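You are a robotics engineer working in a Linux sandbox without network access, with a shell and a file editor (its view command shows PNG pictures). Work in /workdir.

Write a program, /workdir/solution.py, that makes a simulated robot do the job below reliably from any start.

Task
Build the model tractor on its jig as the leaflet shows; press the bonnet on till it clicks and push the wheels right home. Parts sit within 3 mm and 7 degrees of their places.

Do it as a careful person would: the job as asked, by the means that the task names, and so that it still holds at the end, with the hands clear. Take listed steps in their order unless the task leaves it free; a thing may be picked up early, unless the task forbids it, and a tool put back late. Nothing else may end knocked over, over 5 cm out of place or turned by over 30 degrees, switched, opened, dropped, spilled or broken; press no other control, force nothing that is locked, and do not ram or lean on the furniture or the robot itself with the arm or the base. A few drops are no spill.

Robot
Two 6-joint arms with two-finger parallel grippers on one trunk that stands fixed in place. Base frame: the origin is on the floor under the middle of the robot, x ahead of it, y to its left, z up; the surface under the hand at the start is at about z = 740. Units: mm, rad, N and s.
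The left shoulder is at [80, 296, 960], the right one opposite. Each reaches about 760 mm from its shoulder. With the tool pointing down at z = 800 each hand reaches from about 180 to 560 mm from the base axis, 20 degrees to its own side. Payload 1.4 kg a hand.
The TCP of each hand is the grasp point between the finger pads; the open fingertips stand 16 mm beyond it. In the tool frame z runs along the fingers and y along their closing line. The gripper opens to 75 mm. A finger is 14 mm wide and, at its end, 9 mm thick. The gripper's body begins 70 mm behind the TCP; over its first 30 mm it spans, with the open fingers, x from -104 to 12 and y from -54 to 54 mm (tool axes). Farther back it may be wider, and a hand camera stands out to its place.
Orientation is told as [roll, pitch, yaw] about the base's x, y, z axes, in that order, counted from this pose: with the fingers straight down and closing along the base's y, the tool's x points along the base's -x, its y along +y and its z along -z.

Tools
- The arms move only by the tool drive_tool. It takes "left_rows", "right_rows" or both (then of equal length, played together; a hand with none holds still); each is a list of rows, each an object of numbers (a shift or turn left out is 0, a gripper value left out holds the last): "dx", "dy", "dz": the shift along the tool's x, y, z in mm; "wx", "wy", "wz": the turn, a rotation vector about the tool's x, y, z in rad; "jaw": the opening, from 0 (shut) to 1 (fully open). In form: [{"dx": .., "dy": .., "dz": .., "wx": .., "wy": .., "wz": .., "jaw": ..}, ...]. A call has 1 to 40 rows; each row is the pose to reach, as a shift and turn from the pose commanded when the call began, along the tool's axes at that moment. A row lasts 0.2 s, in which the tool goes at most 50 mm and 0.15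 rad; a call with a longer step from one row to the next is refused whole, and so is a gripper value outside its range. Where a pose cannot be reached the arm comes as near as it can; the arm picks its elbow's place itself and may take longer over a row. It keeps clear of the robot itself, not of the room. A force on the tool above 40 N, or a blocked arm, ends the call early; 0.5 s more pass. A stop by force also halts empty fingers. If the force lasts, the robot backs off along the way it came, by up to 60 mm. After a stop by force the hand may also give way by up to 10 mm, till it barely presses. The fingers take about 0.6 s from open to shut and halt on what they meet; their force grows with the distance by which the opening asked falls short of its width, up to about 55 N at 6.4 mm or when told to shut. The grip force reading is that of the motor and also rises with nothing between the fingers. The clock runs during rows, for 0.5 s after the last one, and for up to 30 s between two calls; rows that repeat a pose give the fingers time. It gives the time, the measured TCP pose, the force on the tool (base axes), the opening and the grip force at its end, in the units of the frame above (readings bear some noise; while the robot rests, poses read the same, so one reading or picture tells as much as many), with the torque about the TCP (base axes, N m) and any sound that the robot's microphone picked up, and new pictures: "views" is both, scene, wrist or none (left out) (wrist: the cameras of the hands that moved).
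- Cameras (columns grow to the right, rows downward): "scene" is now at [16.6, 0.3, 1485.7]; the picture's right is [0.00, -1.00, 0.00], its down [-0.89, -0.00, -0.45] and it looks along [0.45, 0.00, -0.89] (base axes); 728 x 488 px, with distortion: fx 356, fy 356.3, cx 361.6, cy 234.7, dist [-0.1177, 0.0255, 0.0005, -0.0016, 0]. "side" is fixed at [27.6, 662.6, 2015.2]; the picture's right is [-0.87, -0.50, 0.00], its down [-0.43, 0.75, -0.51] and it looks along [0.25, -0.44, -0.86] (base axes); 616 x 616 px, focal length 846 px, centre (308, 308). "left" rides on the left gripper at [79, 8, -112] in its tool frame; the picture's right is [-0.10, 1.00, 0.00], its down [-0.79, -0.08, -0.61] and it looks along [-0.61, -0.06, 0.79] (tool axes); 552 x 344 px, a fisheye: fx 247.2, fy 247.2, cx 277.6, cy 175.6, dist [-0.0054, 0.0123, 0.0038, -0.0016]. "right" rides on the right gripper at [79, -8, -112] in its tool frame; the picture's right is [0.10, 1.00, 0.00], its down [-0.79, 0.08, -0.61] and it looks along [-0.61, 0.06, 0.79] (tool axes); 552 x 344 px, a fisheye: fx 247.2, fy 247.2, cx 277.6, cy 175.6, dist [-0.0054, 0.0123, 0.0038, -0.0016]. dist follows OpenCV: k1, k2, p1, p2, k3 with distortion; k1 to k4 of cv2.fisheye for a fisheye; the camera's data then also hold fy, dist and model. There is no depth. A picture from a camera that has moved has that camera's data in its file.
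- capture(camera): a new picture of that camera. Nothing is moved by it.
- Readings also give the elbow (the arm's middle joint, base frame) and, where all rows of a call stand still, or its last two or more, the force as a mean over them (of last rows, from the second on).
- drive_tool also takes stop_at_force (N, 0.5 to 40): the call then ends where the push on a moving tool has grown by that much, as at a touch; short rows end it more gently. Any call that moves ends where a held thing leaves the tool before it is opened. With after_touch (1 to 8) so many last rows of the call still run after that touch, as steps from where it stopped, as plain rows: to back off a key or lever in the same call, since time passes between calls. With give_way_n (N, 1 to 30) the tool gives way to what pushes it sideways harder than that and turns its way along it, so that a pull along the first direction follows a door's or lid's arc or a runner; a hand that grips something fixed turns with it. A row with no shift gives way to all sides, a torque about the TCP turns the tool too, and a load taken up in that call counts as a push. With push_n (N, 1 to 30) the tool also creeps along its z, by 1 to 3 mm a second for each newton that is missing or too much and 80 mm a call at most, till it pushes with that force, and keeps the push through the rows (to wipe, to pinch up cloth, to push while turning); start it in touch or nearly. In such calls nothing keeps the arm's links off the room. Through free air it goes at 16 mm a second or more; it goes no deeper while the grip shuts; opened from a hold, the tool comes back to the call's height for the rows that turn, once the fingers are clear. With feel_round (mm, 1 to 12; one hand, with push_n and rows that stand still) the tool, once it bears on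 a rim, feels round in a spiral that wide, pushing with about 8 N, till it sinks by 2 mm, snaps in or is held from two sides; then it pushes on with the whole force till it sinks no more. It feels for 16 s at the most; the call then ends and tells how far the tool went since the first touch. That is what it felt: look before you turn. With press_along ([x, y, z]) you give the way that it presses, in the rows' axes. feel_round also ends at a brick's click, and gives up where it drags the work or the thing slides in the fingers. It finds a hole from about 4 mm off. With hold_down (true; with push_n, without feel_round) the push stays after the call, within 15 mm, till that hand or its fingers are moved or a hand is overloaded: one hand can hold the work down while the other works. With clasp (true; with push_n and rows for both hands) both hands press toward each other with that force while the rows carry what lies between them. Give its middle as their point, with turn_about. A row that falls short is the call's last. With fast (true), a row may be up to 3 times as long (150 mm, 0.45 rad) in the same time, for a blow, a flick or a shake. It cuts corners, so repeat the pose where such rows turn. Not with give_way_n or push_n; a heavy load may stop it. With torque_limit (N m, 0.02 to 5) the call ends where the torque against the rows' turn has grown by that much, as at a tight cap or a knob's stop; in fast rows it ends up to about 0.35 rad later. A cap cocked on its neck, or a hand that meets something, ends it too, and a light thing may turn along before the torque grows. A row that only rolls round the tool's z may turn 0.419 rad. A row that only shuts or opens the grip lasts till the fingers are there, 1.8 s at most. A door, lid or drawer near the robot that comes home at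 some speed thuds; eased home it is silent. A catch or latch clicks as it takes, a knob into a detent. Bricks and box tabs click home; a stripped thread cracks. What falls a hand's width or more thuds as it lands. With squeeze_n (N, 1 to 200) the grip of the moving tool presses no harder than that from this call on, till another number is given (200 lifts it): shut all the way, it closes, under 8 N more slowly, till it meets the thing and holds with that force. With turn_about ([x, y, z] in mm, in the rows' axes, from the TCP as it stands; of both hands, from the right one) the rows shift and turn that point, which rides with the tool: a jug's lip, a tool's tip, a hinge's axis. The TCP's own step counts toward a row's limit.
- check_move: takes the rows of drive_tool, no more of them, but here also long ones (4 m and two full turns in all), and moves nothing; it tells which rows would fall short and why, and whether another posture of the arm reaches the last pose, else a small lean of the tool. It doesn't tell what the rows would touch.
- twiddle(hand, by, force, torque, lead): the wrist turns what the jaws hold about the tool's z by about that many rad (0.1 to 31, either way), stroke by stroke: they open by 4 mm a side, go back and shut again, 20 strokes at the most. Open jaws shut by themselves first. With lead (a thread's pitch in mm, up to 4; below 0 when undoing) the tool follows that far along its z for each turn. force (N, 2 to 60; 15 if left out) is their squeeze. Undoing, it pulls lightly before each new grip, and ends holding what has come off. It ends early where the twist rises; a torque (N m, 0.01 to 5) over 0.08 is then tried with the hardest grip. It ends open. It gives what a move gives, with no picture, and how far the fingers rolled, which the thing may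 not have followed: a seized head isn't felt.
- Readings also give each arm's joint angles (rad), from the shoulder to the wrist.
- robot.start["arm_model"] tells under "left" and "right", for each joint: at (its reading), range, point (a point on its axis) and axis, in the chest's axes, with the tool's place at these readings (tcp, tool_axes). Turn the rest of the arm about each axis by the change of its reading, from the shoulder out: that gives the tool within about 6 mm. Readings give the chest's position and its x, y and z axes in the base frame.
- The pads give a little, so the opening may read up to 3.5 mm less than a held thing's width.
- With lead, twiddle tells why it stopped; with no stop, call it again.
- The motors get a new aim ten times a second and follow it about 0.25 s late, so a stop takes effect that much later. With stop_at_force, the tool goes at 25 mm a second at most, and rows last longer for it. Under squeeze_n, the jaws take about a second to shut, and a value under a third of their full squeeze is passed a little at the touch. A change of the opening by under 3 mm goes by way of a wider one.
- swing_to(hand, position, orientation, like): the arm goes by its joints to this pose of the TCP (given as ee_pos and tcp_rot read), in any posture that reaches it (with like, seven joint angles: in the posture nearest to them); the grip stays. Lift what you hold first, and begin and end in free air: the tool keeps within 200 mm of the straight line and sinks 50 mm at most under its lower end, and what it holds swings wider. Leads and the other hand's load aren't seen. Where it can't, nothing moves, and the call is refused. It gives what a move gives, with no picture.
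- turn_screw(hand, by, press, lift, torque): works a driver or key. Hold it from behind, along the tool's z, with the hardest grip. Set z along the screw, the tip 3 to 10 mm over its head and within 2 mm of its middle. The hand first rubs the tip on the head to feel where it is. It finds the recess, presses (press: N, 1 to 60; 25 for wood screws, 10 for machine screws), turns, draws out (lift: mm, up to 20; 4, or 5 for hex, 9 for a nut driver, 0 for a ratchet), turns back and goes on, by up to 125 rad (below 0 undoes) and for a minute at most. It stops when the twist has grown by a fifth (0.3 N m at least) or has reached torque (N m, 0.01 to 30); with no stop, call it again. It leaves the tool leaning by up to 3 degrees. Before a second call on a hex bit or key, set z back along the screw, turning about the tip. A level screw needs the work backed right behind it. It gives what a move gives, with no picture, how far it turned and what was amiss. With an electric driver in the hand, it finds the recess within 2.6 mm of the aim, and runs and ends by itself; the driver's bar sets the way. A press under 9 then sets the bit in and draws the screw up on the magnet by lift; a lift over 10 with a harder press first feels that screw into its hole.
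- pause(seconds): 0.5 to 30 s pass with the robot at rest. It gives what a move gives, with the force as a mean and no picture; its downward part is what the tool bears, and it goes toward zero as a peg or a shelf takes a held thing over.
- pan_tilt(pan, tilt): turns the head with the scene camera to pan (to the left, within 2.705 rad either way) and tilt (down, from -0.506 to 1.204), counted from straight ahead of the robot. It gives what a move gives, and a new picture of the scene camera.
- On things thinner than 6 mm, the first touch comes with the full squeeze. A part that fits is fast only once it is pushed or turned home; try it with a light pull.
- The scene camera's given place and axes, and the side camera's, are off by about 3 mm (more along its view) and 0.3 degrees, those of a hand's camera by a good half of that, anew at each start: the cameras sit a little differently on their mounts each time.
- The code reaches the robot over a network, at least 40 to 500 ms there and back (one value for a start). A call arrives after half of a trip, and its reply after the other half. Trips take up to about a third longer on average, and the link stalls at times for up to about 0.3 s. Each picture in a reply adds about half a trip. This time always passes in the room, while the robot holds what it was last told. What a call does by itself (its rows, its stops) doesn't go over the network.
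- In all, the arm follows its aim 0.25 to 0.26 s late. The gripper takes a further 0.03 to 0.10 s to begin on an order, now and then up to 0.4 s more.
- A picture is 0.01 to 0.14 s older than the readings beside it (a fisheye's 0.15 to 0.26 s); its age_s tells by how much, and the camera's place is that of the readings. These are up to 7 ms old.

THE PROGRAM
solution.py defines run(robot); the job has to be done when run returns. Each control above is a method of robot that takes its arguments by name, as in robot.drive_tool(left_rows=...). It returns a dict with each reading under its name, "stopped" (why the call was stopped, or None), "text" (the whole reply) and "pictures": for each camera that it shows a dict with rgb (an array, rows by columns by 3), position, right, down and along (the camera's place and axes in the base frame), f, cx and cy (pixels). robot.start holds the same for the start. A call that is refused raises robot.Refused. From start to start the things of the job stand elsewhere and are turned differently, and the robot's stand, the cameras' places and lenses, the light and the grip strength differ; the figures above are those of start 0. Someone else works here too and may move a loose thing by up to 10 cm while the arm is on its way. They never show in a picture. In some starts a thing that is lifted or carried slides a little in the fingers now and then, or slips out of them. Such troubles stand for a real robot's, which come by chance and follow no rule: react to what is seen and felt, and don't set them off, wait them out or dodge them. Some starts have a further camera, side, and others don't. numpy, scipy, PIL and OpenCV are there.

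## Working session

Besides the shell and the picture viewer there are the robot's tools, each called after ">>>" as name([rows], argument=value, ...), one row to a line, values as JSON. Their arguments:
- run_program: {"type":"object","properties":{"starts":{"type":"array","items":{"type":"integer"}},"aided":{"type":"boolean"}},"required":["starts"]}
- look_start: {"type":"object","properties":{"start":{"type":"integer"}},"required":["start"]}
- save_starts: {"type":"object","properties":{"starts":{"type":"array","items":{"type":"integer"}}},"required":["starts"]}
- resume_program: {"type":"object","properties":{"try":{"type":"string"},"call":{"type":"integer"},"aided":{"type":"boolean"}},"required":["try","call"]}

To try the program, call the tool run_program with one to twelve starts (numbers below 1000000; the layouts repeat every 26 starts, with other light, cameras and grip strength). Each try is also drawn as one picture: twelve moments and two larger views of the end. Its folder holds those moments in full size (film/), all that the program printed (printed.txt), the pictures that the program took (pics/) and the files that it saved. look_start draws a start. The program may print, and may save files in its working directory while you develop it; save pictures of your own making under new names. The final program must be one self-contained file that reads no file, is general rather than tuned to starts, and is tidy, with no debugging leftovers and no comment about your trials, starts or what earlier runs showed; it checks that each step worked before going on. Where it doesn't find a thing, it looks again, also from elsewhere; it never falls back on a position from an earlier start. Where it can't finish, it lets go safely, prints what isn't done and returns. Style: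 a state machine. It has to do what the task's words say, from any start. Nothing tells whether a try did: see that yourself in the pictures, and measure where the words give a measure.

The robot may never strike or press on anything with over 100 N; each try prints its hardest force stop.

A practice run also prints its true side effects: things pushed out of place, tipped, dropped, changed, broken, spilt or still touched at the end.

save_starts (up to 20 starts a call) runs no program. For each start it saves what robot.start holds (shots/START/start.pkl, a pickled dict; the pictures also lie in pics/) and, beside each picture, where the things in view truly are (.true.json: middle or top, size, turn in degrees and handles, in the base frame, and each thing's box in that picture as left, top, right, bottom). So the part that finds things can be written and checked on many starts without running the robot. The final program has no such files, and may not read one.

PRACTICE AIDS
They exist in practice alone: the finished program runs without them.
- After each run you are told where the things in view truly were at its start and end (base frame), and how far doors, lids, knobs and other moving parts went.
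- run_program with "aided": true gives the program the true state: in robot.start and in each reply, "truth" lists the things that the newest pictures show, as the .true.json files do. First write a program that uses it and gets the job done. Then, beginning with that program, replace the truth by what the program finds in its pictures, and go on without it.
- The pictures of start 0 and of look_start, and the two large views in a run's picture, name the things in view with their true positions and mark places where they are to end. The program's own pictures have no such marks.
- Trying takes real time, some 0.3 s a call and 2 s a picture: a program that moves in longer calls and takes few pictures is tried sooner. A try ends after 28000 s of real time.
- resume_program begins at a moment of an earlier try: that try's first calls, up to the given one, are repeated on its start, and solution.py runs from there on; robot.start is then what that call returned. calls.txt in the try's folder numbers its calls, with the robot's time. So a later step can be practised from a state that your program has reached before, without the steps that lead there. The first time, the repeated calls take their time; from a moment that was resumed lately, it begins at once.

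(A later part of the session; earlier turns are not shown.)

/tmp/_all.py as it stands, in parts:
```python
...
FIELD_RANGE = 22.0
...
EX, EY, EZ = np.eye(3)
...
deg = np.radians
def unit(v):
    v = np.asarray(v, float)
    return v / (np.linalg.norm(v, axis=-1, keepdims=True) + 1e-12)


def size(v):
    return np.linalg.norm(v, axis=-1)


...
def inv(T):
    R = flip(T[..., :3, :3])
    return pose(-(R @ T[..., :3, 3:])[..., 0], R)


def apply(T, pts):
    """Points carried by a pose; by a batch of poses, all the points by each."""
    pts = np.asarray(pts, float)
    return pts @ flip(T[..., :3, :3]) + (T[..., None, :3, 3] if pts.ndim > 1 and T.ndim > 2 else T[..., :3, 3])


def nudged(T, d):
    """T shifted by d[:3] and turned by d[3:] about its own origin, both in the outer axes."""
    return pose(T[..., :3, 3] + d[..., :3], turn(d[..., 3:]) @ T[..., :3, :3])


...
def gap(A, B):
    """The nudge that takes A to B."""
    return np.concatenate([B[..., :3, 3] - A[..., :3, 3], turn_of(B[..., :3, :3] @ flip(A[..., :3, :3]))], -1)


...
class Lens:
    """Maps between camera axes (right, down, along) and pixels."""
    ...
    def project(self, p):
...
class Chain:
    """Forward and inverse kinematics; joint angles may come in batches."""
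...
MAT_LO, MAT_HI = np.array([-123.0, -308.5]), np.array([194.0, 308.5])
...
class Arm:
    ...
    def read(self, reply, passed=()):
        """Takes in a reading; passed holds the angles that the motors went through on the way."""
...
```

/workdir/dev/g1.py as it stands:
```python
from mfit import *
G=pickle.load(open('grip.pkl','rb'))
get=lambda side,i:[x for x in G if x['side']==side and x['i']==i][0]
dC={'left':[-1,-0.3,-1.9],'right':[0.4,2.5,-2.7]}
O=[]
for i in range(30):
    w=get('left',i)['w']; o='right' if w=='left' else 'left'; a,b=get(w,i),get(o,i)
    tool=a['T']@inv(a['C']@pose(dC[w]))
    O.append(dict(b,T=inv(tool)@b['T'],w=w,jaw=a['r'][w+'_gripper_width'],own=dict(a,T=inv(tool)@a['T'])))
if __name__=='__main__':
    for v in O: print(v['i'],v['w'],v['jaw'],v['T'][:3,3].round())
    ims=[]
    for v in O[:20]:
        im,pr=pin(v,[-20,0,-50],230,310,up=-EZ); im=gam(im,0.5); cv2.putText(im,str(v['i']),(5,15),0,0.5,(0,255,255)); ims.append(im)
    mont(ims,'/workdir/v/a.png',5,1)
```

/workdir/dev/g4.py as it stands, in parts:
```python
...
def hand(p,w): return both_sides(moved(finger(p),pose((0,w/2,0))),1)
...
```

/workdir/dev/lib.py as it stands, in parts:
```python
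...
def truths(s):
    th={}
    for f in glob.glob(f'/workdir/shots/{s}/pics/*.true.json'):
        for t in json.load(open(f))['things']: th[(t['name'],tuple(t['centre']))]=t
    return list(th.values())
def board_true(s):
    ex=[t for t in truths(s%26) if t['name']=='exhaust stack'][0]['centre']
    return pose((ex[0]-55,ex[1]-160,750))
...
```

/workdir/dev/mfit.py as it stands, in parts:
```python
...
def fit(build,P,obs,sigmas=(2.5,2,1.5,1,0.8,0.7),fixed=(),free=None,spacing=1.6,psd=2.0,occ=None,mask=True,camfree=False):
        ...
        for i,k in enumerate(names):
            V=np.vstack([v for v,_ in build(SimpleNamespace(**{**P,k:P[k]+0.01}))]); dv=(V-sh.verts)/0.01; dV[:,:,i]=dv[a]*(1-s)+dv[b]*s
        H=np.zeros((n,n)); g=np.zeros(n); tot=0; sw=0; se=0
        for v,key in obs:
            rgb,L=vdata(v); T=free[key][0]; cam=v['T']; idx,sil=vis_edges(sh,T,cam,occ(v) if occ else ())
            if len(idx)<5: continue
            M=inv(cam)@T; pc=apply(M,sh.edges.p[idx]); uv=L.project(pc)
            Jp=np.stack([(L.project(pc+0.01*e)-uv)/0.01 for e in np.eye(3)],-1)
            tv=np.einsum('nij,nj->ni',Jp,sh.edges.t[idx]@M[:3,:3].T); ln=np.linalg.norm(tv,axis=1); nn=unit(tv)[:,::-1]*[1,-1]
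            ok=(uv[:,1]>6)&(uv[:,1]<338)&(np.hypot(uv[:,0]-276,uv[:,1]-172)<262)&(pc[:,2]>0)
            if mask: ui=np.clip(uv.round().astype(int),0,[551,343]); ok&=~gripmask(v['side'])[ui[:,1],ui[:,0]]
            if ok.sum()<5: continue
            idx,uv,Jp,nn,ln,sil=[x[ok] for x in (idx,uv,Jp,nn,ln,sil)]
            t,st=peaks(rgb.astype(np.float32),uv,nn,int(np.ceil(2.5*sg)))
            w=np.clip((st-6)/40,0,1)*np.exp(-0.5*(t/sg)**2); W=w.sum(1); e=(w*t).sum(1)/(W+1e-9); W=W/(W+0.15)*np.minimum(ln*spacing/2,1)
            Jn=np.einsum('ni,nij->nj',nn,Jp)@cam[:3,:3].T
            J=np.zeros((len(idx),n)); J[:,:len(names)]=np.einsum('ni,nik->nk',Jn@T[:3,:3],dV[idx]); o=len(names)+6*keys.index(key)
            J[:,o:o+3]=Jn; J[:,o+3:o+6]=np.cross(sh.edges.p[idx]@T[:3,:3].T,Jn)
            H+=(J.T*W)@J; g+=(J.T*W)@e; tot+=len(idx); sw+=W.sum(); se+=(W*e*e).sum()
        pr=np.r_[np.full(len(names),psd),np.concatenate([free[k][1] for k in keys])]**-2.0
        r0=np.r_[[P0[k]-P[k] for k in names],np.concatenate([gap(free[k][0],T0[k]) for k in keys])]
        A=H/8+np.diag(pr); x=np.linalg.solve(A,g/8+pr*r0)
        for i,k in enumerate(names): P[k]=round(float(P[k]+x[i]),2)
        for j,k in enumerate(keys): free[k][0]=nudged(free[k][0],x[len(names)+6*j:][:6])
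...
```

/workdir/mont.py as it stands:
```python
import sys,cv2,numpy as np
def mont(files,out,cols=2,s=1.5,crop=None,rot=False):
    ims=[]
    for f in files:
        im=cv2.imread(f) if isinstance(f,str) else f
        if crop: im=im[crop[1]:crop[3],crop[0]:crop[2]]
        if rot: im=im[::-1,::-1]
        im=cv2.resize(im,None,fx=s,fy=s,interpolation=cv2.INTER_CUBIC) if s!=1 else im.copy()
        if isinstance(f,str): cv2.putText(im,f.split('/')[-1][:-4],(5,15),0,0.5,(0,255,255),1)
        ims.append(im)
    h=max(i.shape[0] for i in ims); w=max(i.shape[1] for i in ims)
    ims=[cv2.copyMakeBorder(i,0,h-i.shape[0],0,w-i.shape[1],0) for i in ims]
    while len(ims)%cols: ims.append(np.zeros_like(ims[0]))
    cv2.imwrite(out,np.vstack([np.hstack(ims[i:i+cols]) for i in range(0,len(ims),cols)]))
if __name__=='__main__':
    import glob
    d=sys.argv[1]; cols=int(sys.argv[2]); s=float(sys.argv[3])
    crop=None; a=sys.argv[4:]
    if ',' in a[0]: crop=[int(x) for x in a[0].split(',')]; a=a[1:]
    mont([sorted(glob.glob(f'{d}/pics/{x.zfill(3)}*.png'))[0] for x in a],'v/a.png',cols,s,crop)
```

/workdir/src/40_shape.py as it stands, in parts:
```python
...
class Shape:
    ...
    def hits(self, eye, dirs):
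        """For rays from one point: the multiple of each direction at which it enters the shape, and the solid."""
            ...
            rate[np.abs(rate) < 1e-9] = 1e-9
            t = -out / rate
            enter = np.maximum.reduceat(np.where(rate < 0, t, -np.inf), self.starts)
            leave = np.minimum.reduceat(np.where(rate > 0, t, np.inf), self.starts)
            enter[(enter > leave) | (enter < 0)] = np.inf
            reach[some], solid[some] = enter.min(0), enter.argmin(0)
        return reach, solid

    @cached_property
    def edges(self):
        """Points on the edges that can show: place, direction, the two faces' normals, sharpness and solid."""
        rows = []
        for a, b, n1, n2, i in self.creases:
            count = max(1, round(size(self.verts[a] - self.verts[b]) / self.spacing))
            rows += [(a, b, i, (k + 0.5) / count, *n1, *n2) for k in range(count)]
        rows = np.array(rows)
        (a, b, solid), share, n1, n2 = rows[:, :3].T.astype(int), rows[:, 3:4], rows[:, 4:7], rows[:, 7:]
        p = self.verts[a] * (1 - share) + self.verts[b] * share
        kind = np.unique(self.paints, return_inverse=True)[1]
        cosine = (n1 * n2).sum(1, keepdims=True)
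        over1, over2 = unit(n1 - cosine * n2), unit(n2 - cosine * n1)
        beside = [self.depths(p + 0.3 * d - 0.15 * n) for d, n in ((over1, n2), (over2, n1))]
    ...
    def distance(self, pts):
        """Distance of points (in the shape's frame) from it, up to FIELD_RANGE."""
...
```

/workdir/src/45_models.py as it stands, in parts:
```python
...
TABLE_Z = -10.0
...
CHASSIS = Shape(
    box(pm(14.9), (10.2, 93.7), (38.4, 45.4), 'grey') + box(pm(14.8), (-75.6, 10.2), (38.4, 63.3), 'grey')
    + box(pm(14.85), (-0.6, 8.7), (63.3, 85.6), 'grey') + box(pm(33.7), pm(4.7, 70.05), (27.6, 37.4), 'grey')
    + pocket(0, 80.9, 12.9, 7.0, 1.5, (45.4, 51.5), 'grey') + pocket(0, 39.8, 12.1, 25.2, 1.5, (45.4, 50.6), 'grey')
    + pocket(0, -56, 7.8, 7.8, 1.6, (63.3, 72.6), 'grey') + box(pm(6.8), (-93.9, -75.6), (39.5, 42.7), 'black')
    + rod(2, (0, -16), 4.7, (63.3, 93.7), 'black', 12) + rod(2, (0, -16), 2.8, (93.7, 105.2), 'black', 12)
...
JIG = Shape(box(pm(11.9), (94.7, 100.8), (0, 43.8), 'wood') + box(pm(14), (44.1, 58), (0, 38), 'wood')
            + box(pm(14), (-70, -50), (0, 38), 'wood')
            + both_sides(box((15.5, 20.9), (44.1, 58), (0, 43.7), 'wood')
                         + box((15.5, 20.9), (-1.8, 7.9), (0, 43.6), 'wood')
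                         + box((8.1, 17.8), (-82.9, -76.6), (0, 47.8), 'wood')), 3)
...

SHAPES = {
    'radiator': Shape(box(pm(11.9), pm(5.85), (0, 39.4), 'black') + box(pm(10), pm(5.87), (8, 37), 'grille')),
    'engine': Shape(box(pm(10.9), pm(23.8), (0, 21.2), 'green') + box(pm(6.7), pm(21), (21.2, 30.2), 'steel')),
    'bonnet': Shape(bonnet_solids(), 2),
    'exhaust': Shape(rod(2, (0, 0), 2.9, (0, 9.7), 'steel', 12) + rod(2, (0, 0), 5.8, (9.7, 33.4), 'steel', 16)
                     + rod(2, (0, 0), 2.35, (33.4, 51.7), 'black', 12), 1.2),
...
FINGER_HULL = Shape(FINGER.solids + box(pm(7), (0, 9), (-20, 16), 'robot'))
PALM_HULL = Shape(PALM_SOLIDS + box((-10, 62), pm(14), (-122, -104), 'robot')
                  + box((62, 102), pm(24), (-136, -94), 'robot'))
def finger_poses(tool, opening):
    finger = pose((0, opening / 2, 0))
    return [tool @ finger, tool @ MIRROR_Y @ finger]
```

```bash
cd /workdir/dev && cat > t15.py <<'E'
from lib import *
ab={'engine block':'eng','radiator':'rad','steering wheel':'stw','tractor seat':'seat','mudguard':'mud','bonnet':'bon'}
for s in range(26):
    B=board_true(s); o=[]
    for t in sorted(truths(s),key=lambda t:t['name']):
        if t['name'] in ab:
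            c=np.array(t['centre'])-B[:3,3]; o.append('%s(%d,%d,%d;%d%s)'%(ab[t['name']],*c,t['yaw'],' T%d'%t['tilt'] if t.get('tilt',0)>2 else ''))
    print(s,B[:2,3].astype(int),' '.join(o))
E
python3 t15.py
```

```text
0 [420  50] bon(-36,297,16;93) eng(-105,326,11;39 T17) mud(150,234,9;-148 T90) mud(150,143,9;-140 T90) rad(161,75,20;112) stw(86,319,-3;-12 T7) seat(-138,200,9;35)
1 [470   0] bon(38,221,16;12) eng(-117,58,15;46) mud(-55,128,9;-13 T90) mud(83,-178,9;138 T90) rad(33,373,10;-98) stw(75,309,6;-3) seat(-78,210,19;-74)
2 [420   0] bon(-15,206,16;-90) eng(-6,368,5;98) mud(46,116,9;3 T90) mud(64,-221,9;-98 T90) rad(-158,236,10;-45) stw(15,293,6;88) seat(184,73,19;125)
3 [370 -50] bon(-10,224,16;-109) eng(74,258,15;-52) mud(199,209,8;90 T120) mud(171,-317,7;3 T115) rad(129,81,20;-165) stw(-40,384,-4;123) seat(-82,298,19;74)
4 [420   0] bon(-65,159,16;88) eng(100,-40,15;-131) mud(132,60,9;-42 T90) mud(70,-180,9;-115 T90) rad(-97,-71,20;50) stw(54,229,6;91) seat(28,350,9;-49)
5 [420   0] bon(-15,206,16;-90) eng(-2,339,5;23) mud(195,-201,10;43 T104) mud(-89,41,9;98 T90) rad(121,284,20;-174) stw(108,230,6;-47) seat(-126,347,3;118 T69)
6 [470 100] bon(-46,173,16;28) eng(74,221,15;164) mud(125,67,9;6 T90) mud(-94,-34,9;-90 T90) rad(-142,21,10;39) stw(79,294,6;-180) seat(260,247,9;9)
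7 [ 420 -100] bon(-15,206,16;-90) eng(-115,90,15;-74) mud(133,107,7;-25 T56) mud(-112,42,9;-174 T90) rad(139,298,20;89) stw(18,354,-4;173) seat(98,196,19;144)
8 [370  50] bon(-15,206,16;-90) eng(141,-68,15;61) mud(162,161,9;-177 T90) mud(71,-263,5;-91 T60) rad(50,245,20;170) stw(85,365,-4;43) seat(132,257,19;-119)
9 [420  50] bon(-65,203,16;-114) eng(25,326,11;87 T16) mud(29,249,9;164 T90) mud(134,-35,9;20 T90) rad(120,294,20;43) stw(-54,349,-4;-40) seat(-147,194,9;97)
10 [470 -50] bon(-60,208,16;-55) eng(-168,9,1;-71 T90) mud(98,-4,9;-103 T90) mud(34,-150,9;166 T90) rad(-155,231,10;-32) stw(-60,377,-4;25) seat(24,232,19;-108)
11 [370 100] bon(-25,246,16;-74) eng(-117,155,15;-34) mud(109,51,9;-164 T90) mud(-140,3,6;-108 T109) rad(-28,343,10;-31) stw(104,267,6;-38) seat(169,250,19;-156)
12 [420   0] bon(-6,229,16;34) eng(76,246,15;114) mud(-109,249,9;92 T90) mud(77,-135,9;-167 T90) rad(-28,350,2;17 T90) stw(32,379,-4;19) seat(189,233,19;81)
13 [470   0] bon(2,157,16;107) eng(9,328,11;59 T15) mud(-122,7,9;113 T90) mud(93,323,7;-78 T87) rad(-121,183,20;176) stw(103,176,6;20) seat(95,119,19;150)
14 [420   0] bon(-26,165,16;25) eng(84,332,11;127 T13) mud(111,169,9;12 T90) mud(-113,95,9;120 T90) rad(-12,248,20;177) stw(110,246,6;-151) seat(-27,335,9;-148)
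15 [470  50] bon(-15,206,16;-90) eng(-142,255,5;91) mud(123,52,9;88 T90) mud(56,-141,9;42 T90) rad(52,296,20;-35) stw(6,318,-3;164 T7) seat(101,240,19;-178)
16 [470   0] bon(-15,206,16;-90) eng(-156,93,1;93 T90) mud(30,-149,9;165 T90) mud(-117,-8,9;0 T90) rad(-69,291,20;135) stw(42,298,6;-128) seat(-38,363,9;109)
17 [470 100] bon(-15,206,16;-90) eng(-116,24,15;-1) mud(161,39,9;176 T90) mud(72,-284,9;-143 T90) rad(-82,187,20;-73) stw(78,320,-3;-176 T6) seat(-97,304,19;86)
18 [520  50] bon(-15,206,16;-90) eng(-124,89,15;112) mud(163,205,9;-73 T90) mud(-112,-18,9;122 T90) rad(-139,172,10;138) stw(45,277,6;83) seat(-31,301,19;-26)
19 [420 -50] bon(-15,206,16;-90) eng(-121,239,15;159) mud(79,-172,9;-155 T90) mud(119,53,9;-166 T90) rad(-87,70,20;-16) stw(93,240,6;12) seat(-154,39,9;146)
20 [370 100] bon(-23,267,16;-81) eng(-161,-83,1;-77 T90) mud(201,-168,8;95 T116) mud(79,-154,9;-20 T90) rad(85,376,10;40) stw(142,339,-4;-112) seat(-107,201,19;98)
21 [370   0] bon(-30,178,16;17) eng(92,203,15;-102) mud(-132,296,7;-91 T115) mud(120,25,9;-43 T90) rad(191,271,20;-141) stw(22,285,6;-90) seat(182,89,19;-74)
22 [420  50] bon(-15,206,16;-90) eng(-132,358,5;-135) mud(96,342,-1;-176 T90) mud(175,19,9;-67 T90) rad(114,30,20;-131) stw(59,232,6;101) seat(-12,300,19;-132)
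23 [ 420 -100] bon(-15,206,16;-90) eng(132,229,15;-104) mud(199,122,2;-53 T73) mud(136,-74,9;37 T90) rad(67,256,20;110) stw(16,331,-4;25) seat(-89,295,19;25)
24 [470 -50] bon(-15,206,16;-90) eng(-154,188,5;88) mud(96,-32,9;-123 T90) mud(-140,-73,6;-22 T94) rad(-120,103,20;147) stw(105,307,6;-10) seat(-150,292,3;177 T69)
25 [520  50] bon(-15,206,16;-90) eng(-117,149,15;-173) mud(-111,-32,9;-169 T90) mud(2,124,9;-11 T90) rad(79,292,20;125) stw(28,287,6;-15) seat(177,154,19;178)
```

```bash
cd /workdir && cat dev/g4.py; ls runs/007_start0/pics | head -8; ls runs/007_start0/pics | wc -l; python3 -c "
from mont import mont
import glob
f=sorted(glob.glob('runs/007_start0/pics/*_left.png'))
mont([f[3],f[12],f[20],f[28]],'v/a.png',2,1.2)"
```

```text
from g1 import *
def finger(p):
    sec=[(p.z0,p.a0,p.b0,p.i0,p.t0),(1,p.a1,p.b0,p.i1,p.t1),(-19,p.a2,p.b0,p.i2,p.t2),(-36,p.a3,p.b0,p.i3,p.t3),(p.z4,p.a4,p.b0,p.i4,p.t4),(p.z5,p.a4,p.b0,p.i4,p.t4)]
    ring=lambda s:[(x,y,s[0]) for x in s[1:3] for y in s[3:5]]
    return [(np.array(ring(a)+ring(b),float),'finger') for a,b in zip(sec,sec[1:])]
P=dict(z0=15.3,a0=-6,b0=5.5,t0=2.5,a1=-18.5,b1=6,t1=4.7,a2=-35,b2=6,t2=9.3,a3=-51,b3=6,t3=17,z4=-56.1,a4=-75,b4=6,t4=24.3,z5=-65,i0=0.3,i1=0.8,i2=1.5,i3=2,i4=2.5)
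def hand(p,w): return both_sides(moved(finger(p),pose((0,w/2,0))),1)
own=[]; free={k:[np.eye(4),np.array([0.7]*3+[0.003]*3)] for k in ('left','right')}
for s in range(20):
    st=pickle.load(open(f'/workdir/shots/{s}/start.pkl','rb'))
    for side in ('left','right'):
        f=f'/workdir/shots/{s}/pics/000_{side}.png'; C=inv(read_pose(st,side))@campose(loadpic(f))
        if st[side+'_gripper_width']>74: own.append((dict(f=f,T=C,side=side,s=s),(s,side))); free[(s,side)]=[np.eye(4),np.array([1.7]*3+[0.002]*3)]
obs=[(v,v['w']) for v in O if v['jaw']>50]+[(v['own'],v['w']) for v in O if v['jaw']>50][:4]+own
Q=fit(lambda p:hand(p,75),P,obs,free=free,sigmas=(4,3,2,2,1.5,1.2,1,1,0.8,0.8),spacing=2,mask=False,fixed=("a4","z5","b1","b2","b3","b4"),psd=0.7)
g=np.array([gap(np.eye(4),free[k][0])*[1,1,1,57,57,57] for k in free]); print(g[:2],g[2:].mean(0),g[2:].std(0),g[2:8])
sh=Shape(hand(SimpleNamespace(**Q),75),1.5)
mont([overlay(v,sh,free[k][0],[-10,0,-20],150,500,0.5) for v,k in obs[2:4]+obs[-4:]],'/workdir/v/a.png',3,1)
000_left.json
000_left.png
000_right.json
000_right.png
000_scene.json
000_scene.png
000_side.json
000_side.png
152
```

View /workdir/v/a.png

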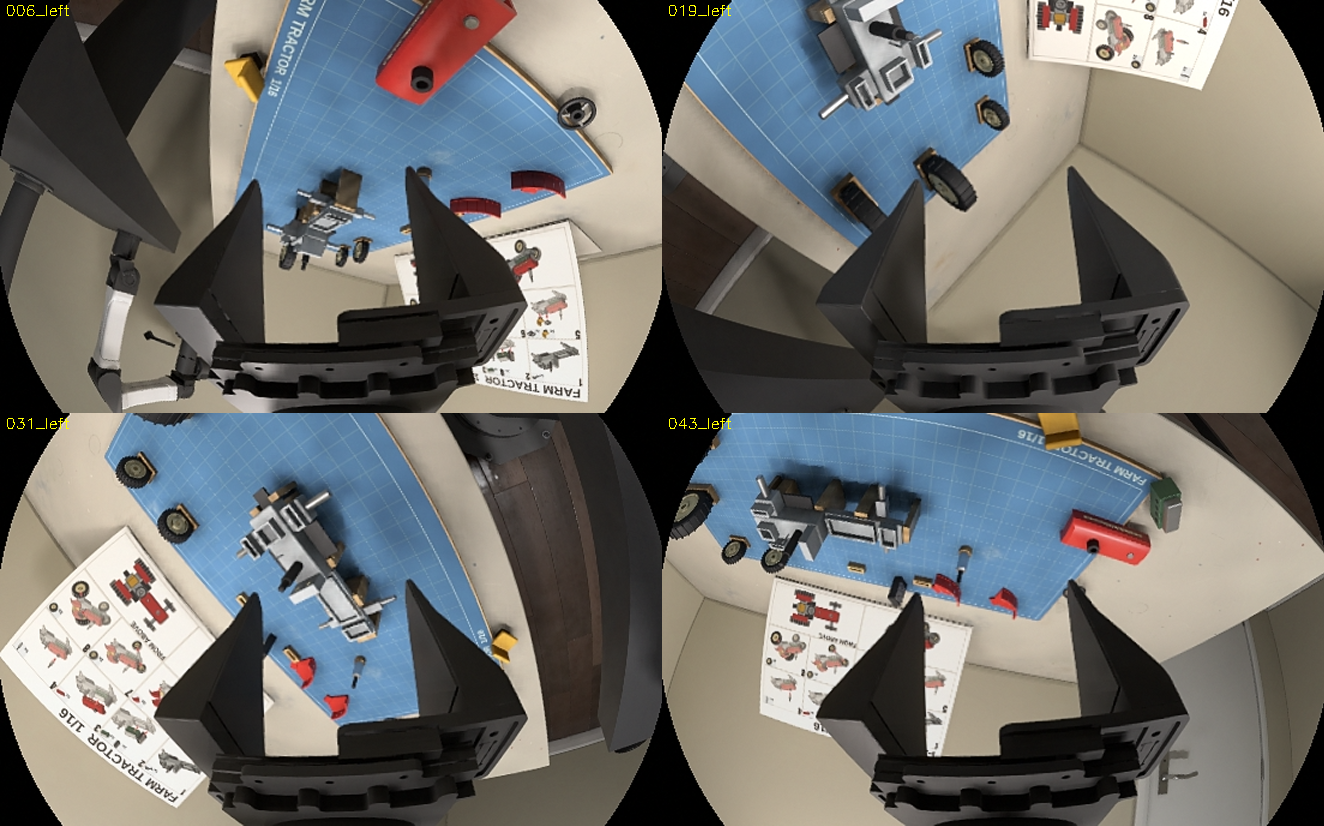

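```bash
cd /workdir && cat > src/50_sight.py <<'E'
# ----------------------------------------------------------------------------------------------
# Fitting a shape's edges to pictures. A body is a pair of a shape and its pose.
# ----------------------------------------------------------------------------------------------
def reach_along(bodies, eye, dirs):
    """How far each ray from the eye gets before it meets one of the bodies."""
    reach = np.full(len(dirs), np.inf)
    for shape, T in bodies:
        reach = np.minimum(reach, shape.hits(apply(inv(T), eye), dirs @ T[:3, :3])[0])
    return reach


def in_frame(lens, pts, border):
    """Pixels of points given in camera axes, and whether the picture holds them."""
    uv = lens.project(pts)
    inside = (uv > border).all(-1) & (uv < (lens.width - border, lens.height - border)).all(-1) & (pts[..., 2] > 0)
    return uv, inside & (size(uv - lens.c) < (268 - border if lens.fisheye else 380))


class View:
    """A picture, the pose of its camera, and the bodies of the robot as they were then."""

    def __init__(self, picture, cam, robot, trust=1.0):
        self.rgb, self.lens, self.cam, self.robot, self.trust = picture['rgb'], Lens(picture), cam, robot, trust
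        self.eye = cam[:3, 3]

    def pixels(self, pts, border=4):
        return in_frame(self.lens, apply(inv(self.cam), pts), border)

    def sees(self, pts, others):
        d = pts - self.eye
        return self.pixels(pts)[1] & (reach_along([*self.robot, *others], self.eye, unit(d)) > size(d) - 1)

    def steps(self, uv, normals, span):
        """Places (px along each normal) and strengths of the steps in colour near some pixels."""
        ts = np.arange(-span - 1, span + 1.01, 0.5)
        at = uv[:, None] + normals[:, None] * ts[:, None]
        along = (normals[:, ::-1] * [0.8, -0.8])[:, None]
        lo = np.maximum(at.min((0, 1)).astype(int) - 4, 0)
        hi = at.max((0, 1)).astype(int) + 5
        patch = 14 * np.sqrt(self.rgb[lo[1]:hi[1], lo[0]:hi[0]].astype(np.float32) + 25)
        profile = sum(cv2.remap(patch, (at + k * along - lo).astype(np.float32), None, cv2.INTER_CUBIC,
                                borderMode=cv2.BORDER_REPLICATE) for k in (-1, 0, 1)) / 3
        slope = size(profile[:, 2:] - profile[:, :-2])
        before, here, after = slope[:, :-2], slope[:, 1:-1], slope[:, 2:]
        places = ts[2:-2] + 0.25 * (before - after) / np.minimum(before - 2 * here + after, -1e-6)
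        return places, np.where((here > before) & (here >= after), here, 0)

    def edge_terms(self, shape, T, others, width):
        """For the edges that show: misses (px), slopes for a nudge of the pose, support (0 to 1) and lengths."""
        edges, eye = shape.edges, apply(inv(T), self.eye)
        d = edges.p - eye
        a, b = (edges.n1 * unit(d)).sum(1), (edges.n2 * unit(d)).sum(1)
        some = np.nonzero((a * b < 0) | (edges.sharp & (np.maximum(a, b) < -0.12)))[0]
        some = some[self.sees(apply(T, edges.p[some]), others)]
        some = some[shape.hits(eye, unit(d[some]))[0] > size(d[some]) - 0.8]
        if len(some) < 4:
            return np.zeros(0), np.zeros((0, 6)), np.zeros(0), np.zeros(0)
        pts = apply(T, edges.p[some])
        uv = self.pixels(pts)[0]
        slopes = np.stack([self.pixels(pts + 0.01 * e)[0] - uv for e in np.eye(3)], -1) * 100
        along = np.einsum('nij,nj->ni', slopes, edges.t[some] @ T[:3, :3].T)
        normals = unit(along)[:, ::-1] * [1, -1]
        places, strengths = self.steps(uv, normals, int(np.ceil(2.5 * width)))
        odds = np.clip((strengths - 3.5) / 24, 0, 1) * np.exp(-0.5 * np.minimum((places / width) ** 2, 50))
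        total = odds.sum(1)
        J = np.einsum('ni,nij->nj', normals, slopes)
        return ((odds * places).sum(1) / (total + 1e-9), np.hstack([J, np.cross(pts - T[:3, 3], J)]),
                total / (total + 0.15), np.minimum(size(along) * shape.spacing / 2, 1))


def leeway(shift, degrees):
    """The information that stands for so much doubt about a pose."""
    return np.diag(np.r_[np.broadcast_to(shift, 3), deg(np.broadcast_to(degrees, 3))] ** -2.0)


def fit_edges(shape, guess, views, others, prior, widths=(2.5, 1.8, 1.3, 1.0, 0.8, 0.8), start=None):
    """The pose near a guess that suits the views, with its covariance and the share of its edges found."""
    T = guess if start is None else start
    for width in widths:
        H, pull, found, length = prior.copy(), prior @ gap(T, guess), 0.0, 1e-9
        for view in views:
            misses, J, support, lengths = view.edge_terms(shape, T, others, width)
            weighted = J.T * support * lengths * view.trust / (2 * width ** 2)
            H, pull = H + weighted @ J, pull + weighted @ misses
            found, length = found + support @ lengths, length + lengths.sum()
        T = nudged(T, 1.4 * np.linalg.solve(H, pull))
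    return SimpleNamespace(pose=T, doubt=np.linalg.inv(H), share=found / length, length=length)
E
cat > src/55_world.py <<'E'
# ----------------------------------------------------------------------------------------------
# The things of the job, and the room that they leave to the arms
# ----------------------------------------------------------------------------------------------
class Thing:
    """A part: at a place of its own, or held by a hand (then grip is its pose in the tool's frame)."""

    def __init__(self, kind, place=None):
        self.kind, self.shape, self.place = kind, SHAPES[kind], place
        self.hand = self.grip = self.slot = None

    @property
    def pose(self):
        return self.hand.tool @ self.grip if self.hand else self.place

    @property
    def body(self):
        return self.shape, self.pose


def ground_distance(pts):
    beyond = np.maximum(MAT_LO - 2 - pts[..., :2], pts[..., :2] - MAT_HI - 2).max(-1)
    return np.minimum(pts[..., 2] - TABLE_Z, np.maximum(beyond, pts[..., 2]))


def furniture_distance(pts, board):
    """From the leaflet, which stands behind the board, and from the robot's own deck."""
    x, y, z = np.moveaxis(pts, -1, 0)
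    leaflet = np.maximum(np.maximum(216 + 0.344 * z - 0.94 * x, np.abs(y) - 212), z - 255)
    x, y, z = np.moveaxis(pts @ board[:3, :3].T + board[:3, 3], -1, 0)
    return np.minimum(leaflet, np.maximum(np.maximum(x - 160, np.abs(y) - 420), z - 893))


def body_distance(shape, poses, bodies):
    """For each pose of a shape, its least distance from the bodies (up to FIELD_RANGE)."""
    least = np.full(len(poses), FIELD_RANGE)
    for other, T in bodies:
        between = inv(T) @ poses
        middle = apply(between, shape.middle)
        outside = size(np.maximum(np.maximum(other.lo - middle, middle - other.hi), 0))
        near = np.nonzero((outside < shape.radius + FIELD_RANGE) & (least > -2))[0]
        for some in np.array_split(near, len(near) // 150 + 1) if len(near) else ():
            least[some] = np.minimum.reduce([least[some], other.distance(apply(between[some], shape.skin)).min(-1),
                                             shape.distance(apply(inv(between[some]), other.skin)).min(-1)])
    return least


def hand_bodies(tools, opening, finger=FINGER_HULL, palm=PALM_HULL):
    return [(finger, T) for T in finger_poses(tools, opening)] + [(palm, tools)]


def hand_distance(tools, opening, bodies):
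    return np.minimum.reduce([body_distance(*moving, bodies) for moving in hand_bodies(tools, opening)])


def corners(bodies):
    return np.concatenate([apply(T, shape.corners) for shape, T in bodies], -2)
E
python3 - <<'E'
import re
p='/workdir/src/40_shape.py'; s=open(p).read()
s=s.replace('''    @cached_property
    def skin(self):''','''    @cached_property
    def corners(self):
        return self.verts[ConvexHull(self.verts).vertices]

    @cached_property
    def skin(self):''')
open(p,'w').write(s)
p='/workdir/src/45_models.py'; s=open(p).read()
s=s.replace("""SHAPES = {
""","""SHAPES = {
    'chassis': CHASSIS,
""")
s=s.replace("finger = pose((0, opening / 2, 0))","finger = pose(np.multiply.outer(opening, EY / 2))")
open(p,'w').write(s)
E
cd dev; python3 - <<'E'
from lib import *
for k,s in list(SHAPES.items())+[('F',FINGER_HULL),('P',PALM_HULL),('J',JIG)]:
    t=time.time(); n=len(s.skin); t1=time.time(); f=s.field; t2=time.time(); e=len(s.edges.p)
    print(k,n,f[2].shape,e,len(s.corners),len(s.planes),'%.2f %.2f %.2f'%(t1-t,t2-t1,time.time()-t2))
st=pickle.load(open('/workdir/shots/0/start.pkl','rb')); c=Chain(st,'left'); print(c.points,c.axes,c.tool,c.lo,c.hi,c.at)
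E
```

```text
chassis 461 (101, 142, 75) 2598 74 258 0.15 0.32 0.09
radiator 378 (69, 57, 85) 308 16 12 0.01 0.04 0.00
engine 741 (67, 93, 76) 388 12 12 0.01 0.08 0.01
bonnet 633 (82, 137, 77) 1067 54 89 0.09 0.15 0.02
exhaust 220 (57, 57, 97) 708 56 46 0.03 0.04 0.01
seat 423 (73, 72, 82) 374 18 18 0.01 0.05 0.01
steering wheel 174 (80, 80, 57) 560 116 192 0.10 0.04 0.03
mudguard 665 (64, 109, 86) 298 26 67 0.06 0.10 0.02
front wheel 592 (58, 92, 92) 580 104 84 0.07 0.10 0.02
rear wheel 1392 (67, 128, 128) 664 104 84 0.09 0.34 0.02
F 454 (135, 62, 110) 575 20 42 0.04 0.19 0.02
P 618 (115, 64, 84) 2194 22 34 0.03 0.14 0.03
J 322 (55, 143, 59) 828 20 54 0.04 0.08 0.02
[[  60.1  300.2  919.2]
 [  79.7  296.4  960.1]
 [ 108.1  291.  1222.5]
 [ 354.3  243.7 1250.1]
 [ 393.5  236.2 1176.4]
 [ 354.9  243.6 1140.8]] [[ 0.    0.   -1.  ]
 [ 0.19  0.98  0.  ]
 [ 0.19  0.98  0.  ]
 [ 0.19  0.98  0.  ]
 [ 0.98 -0.19  0.01]
 [-0.01  0.    1.  ]] [[  -1.      0.01    0.01  311.7 ]
 [   0.01    1.     -0.    243.8 ]
 [  -0.01   -0.     -1.   1009.6 ]
 [   0.      0.      0.      1.  ]] [-2.58 -1.54  0.03 -1.54  0.03 -2.06] [3.02 2.06 3.05 1.54 3.11 2.06] [0.19 0.11 1.59 1.43 1.57 0.18]
```

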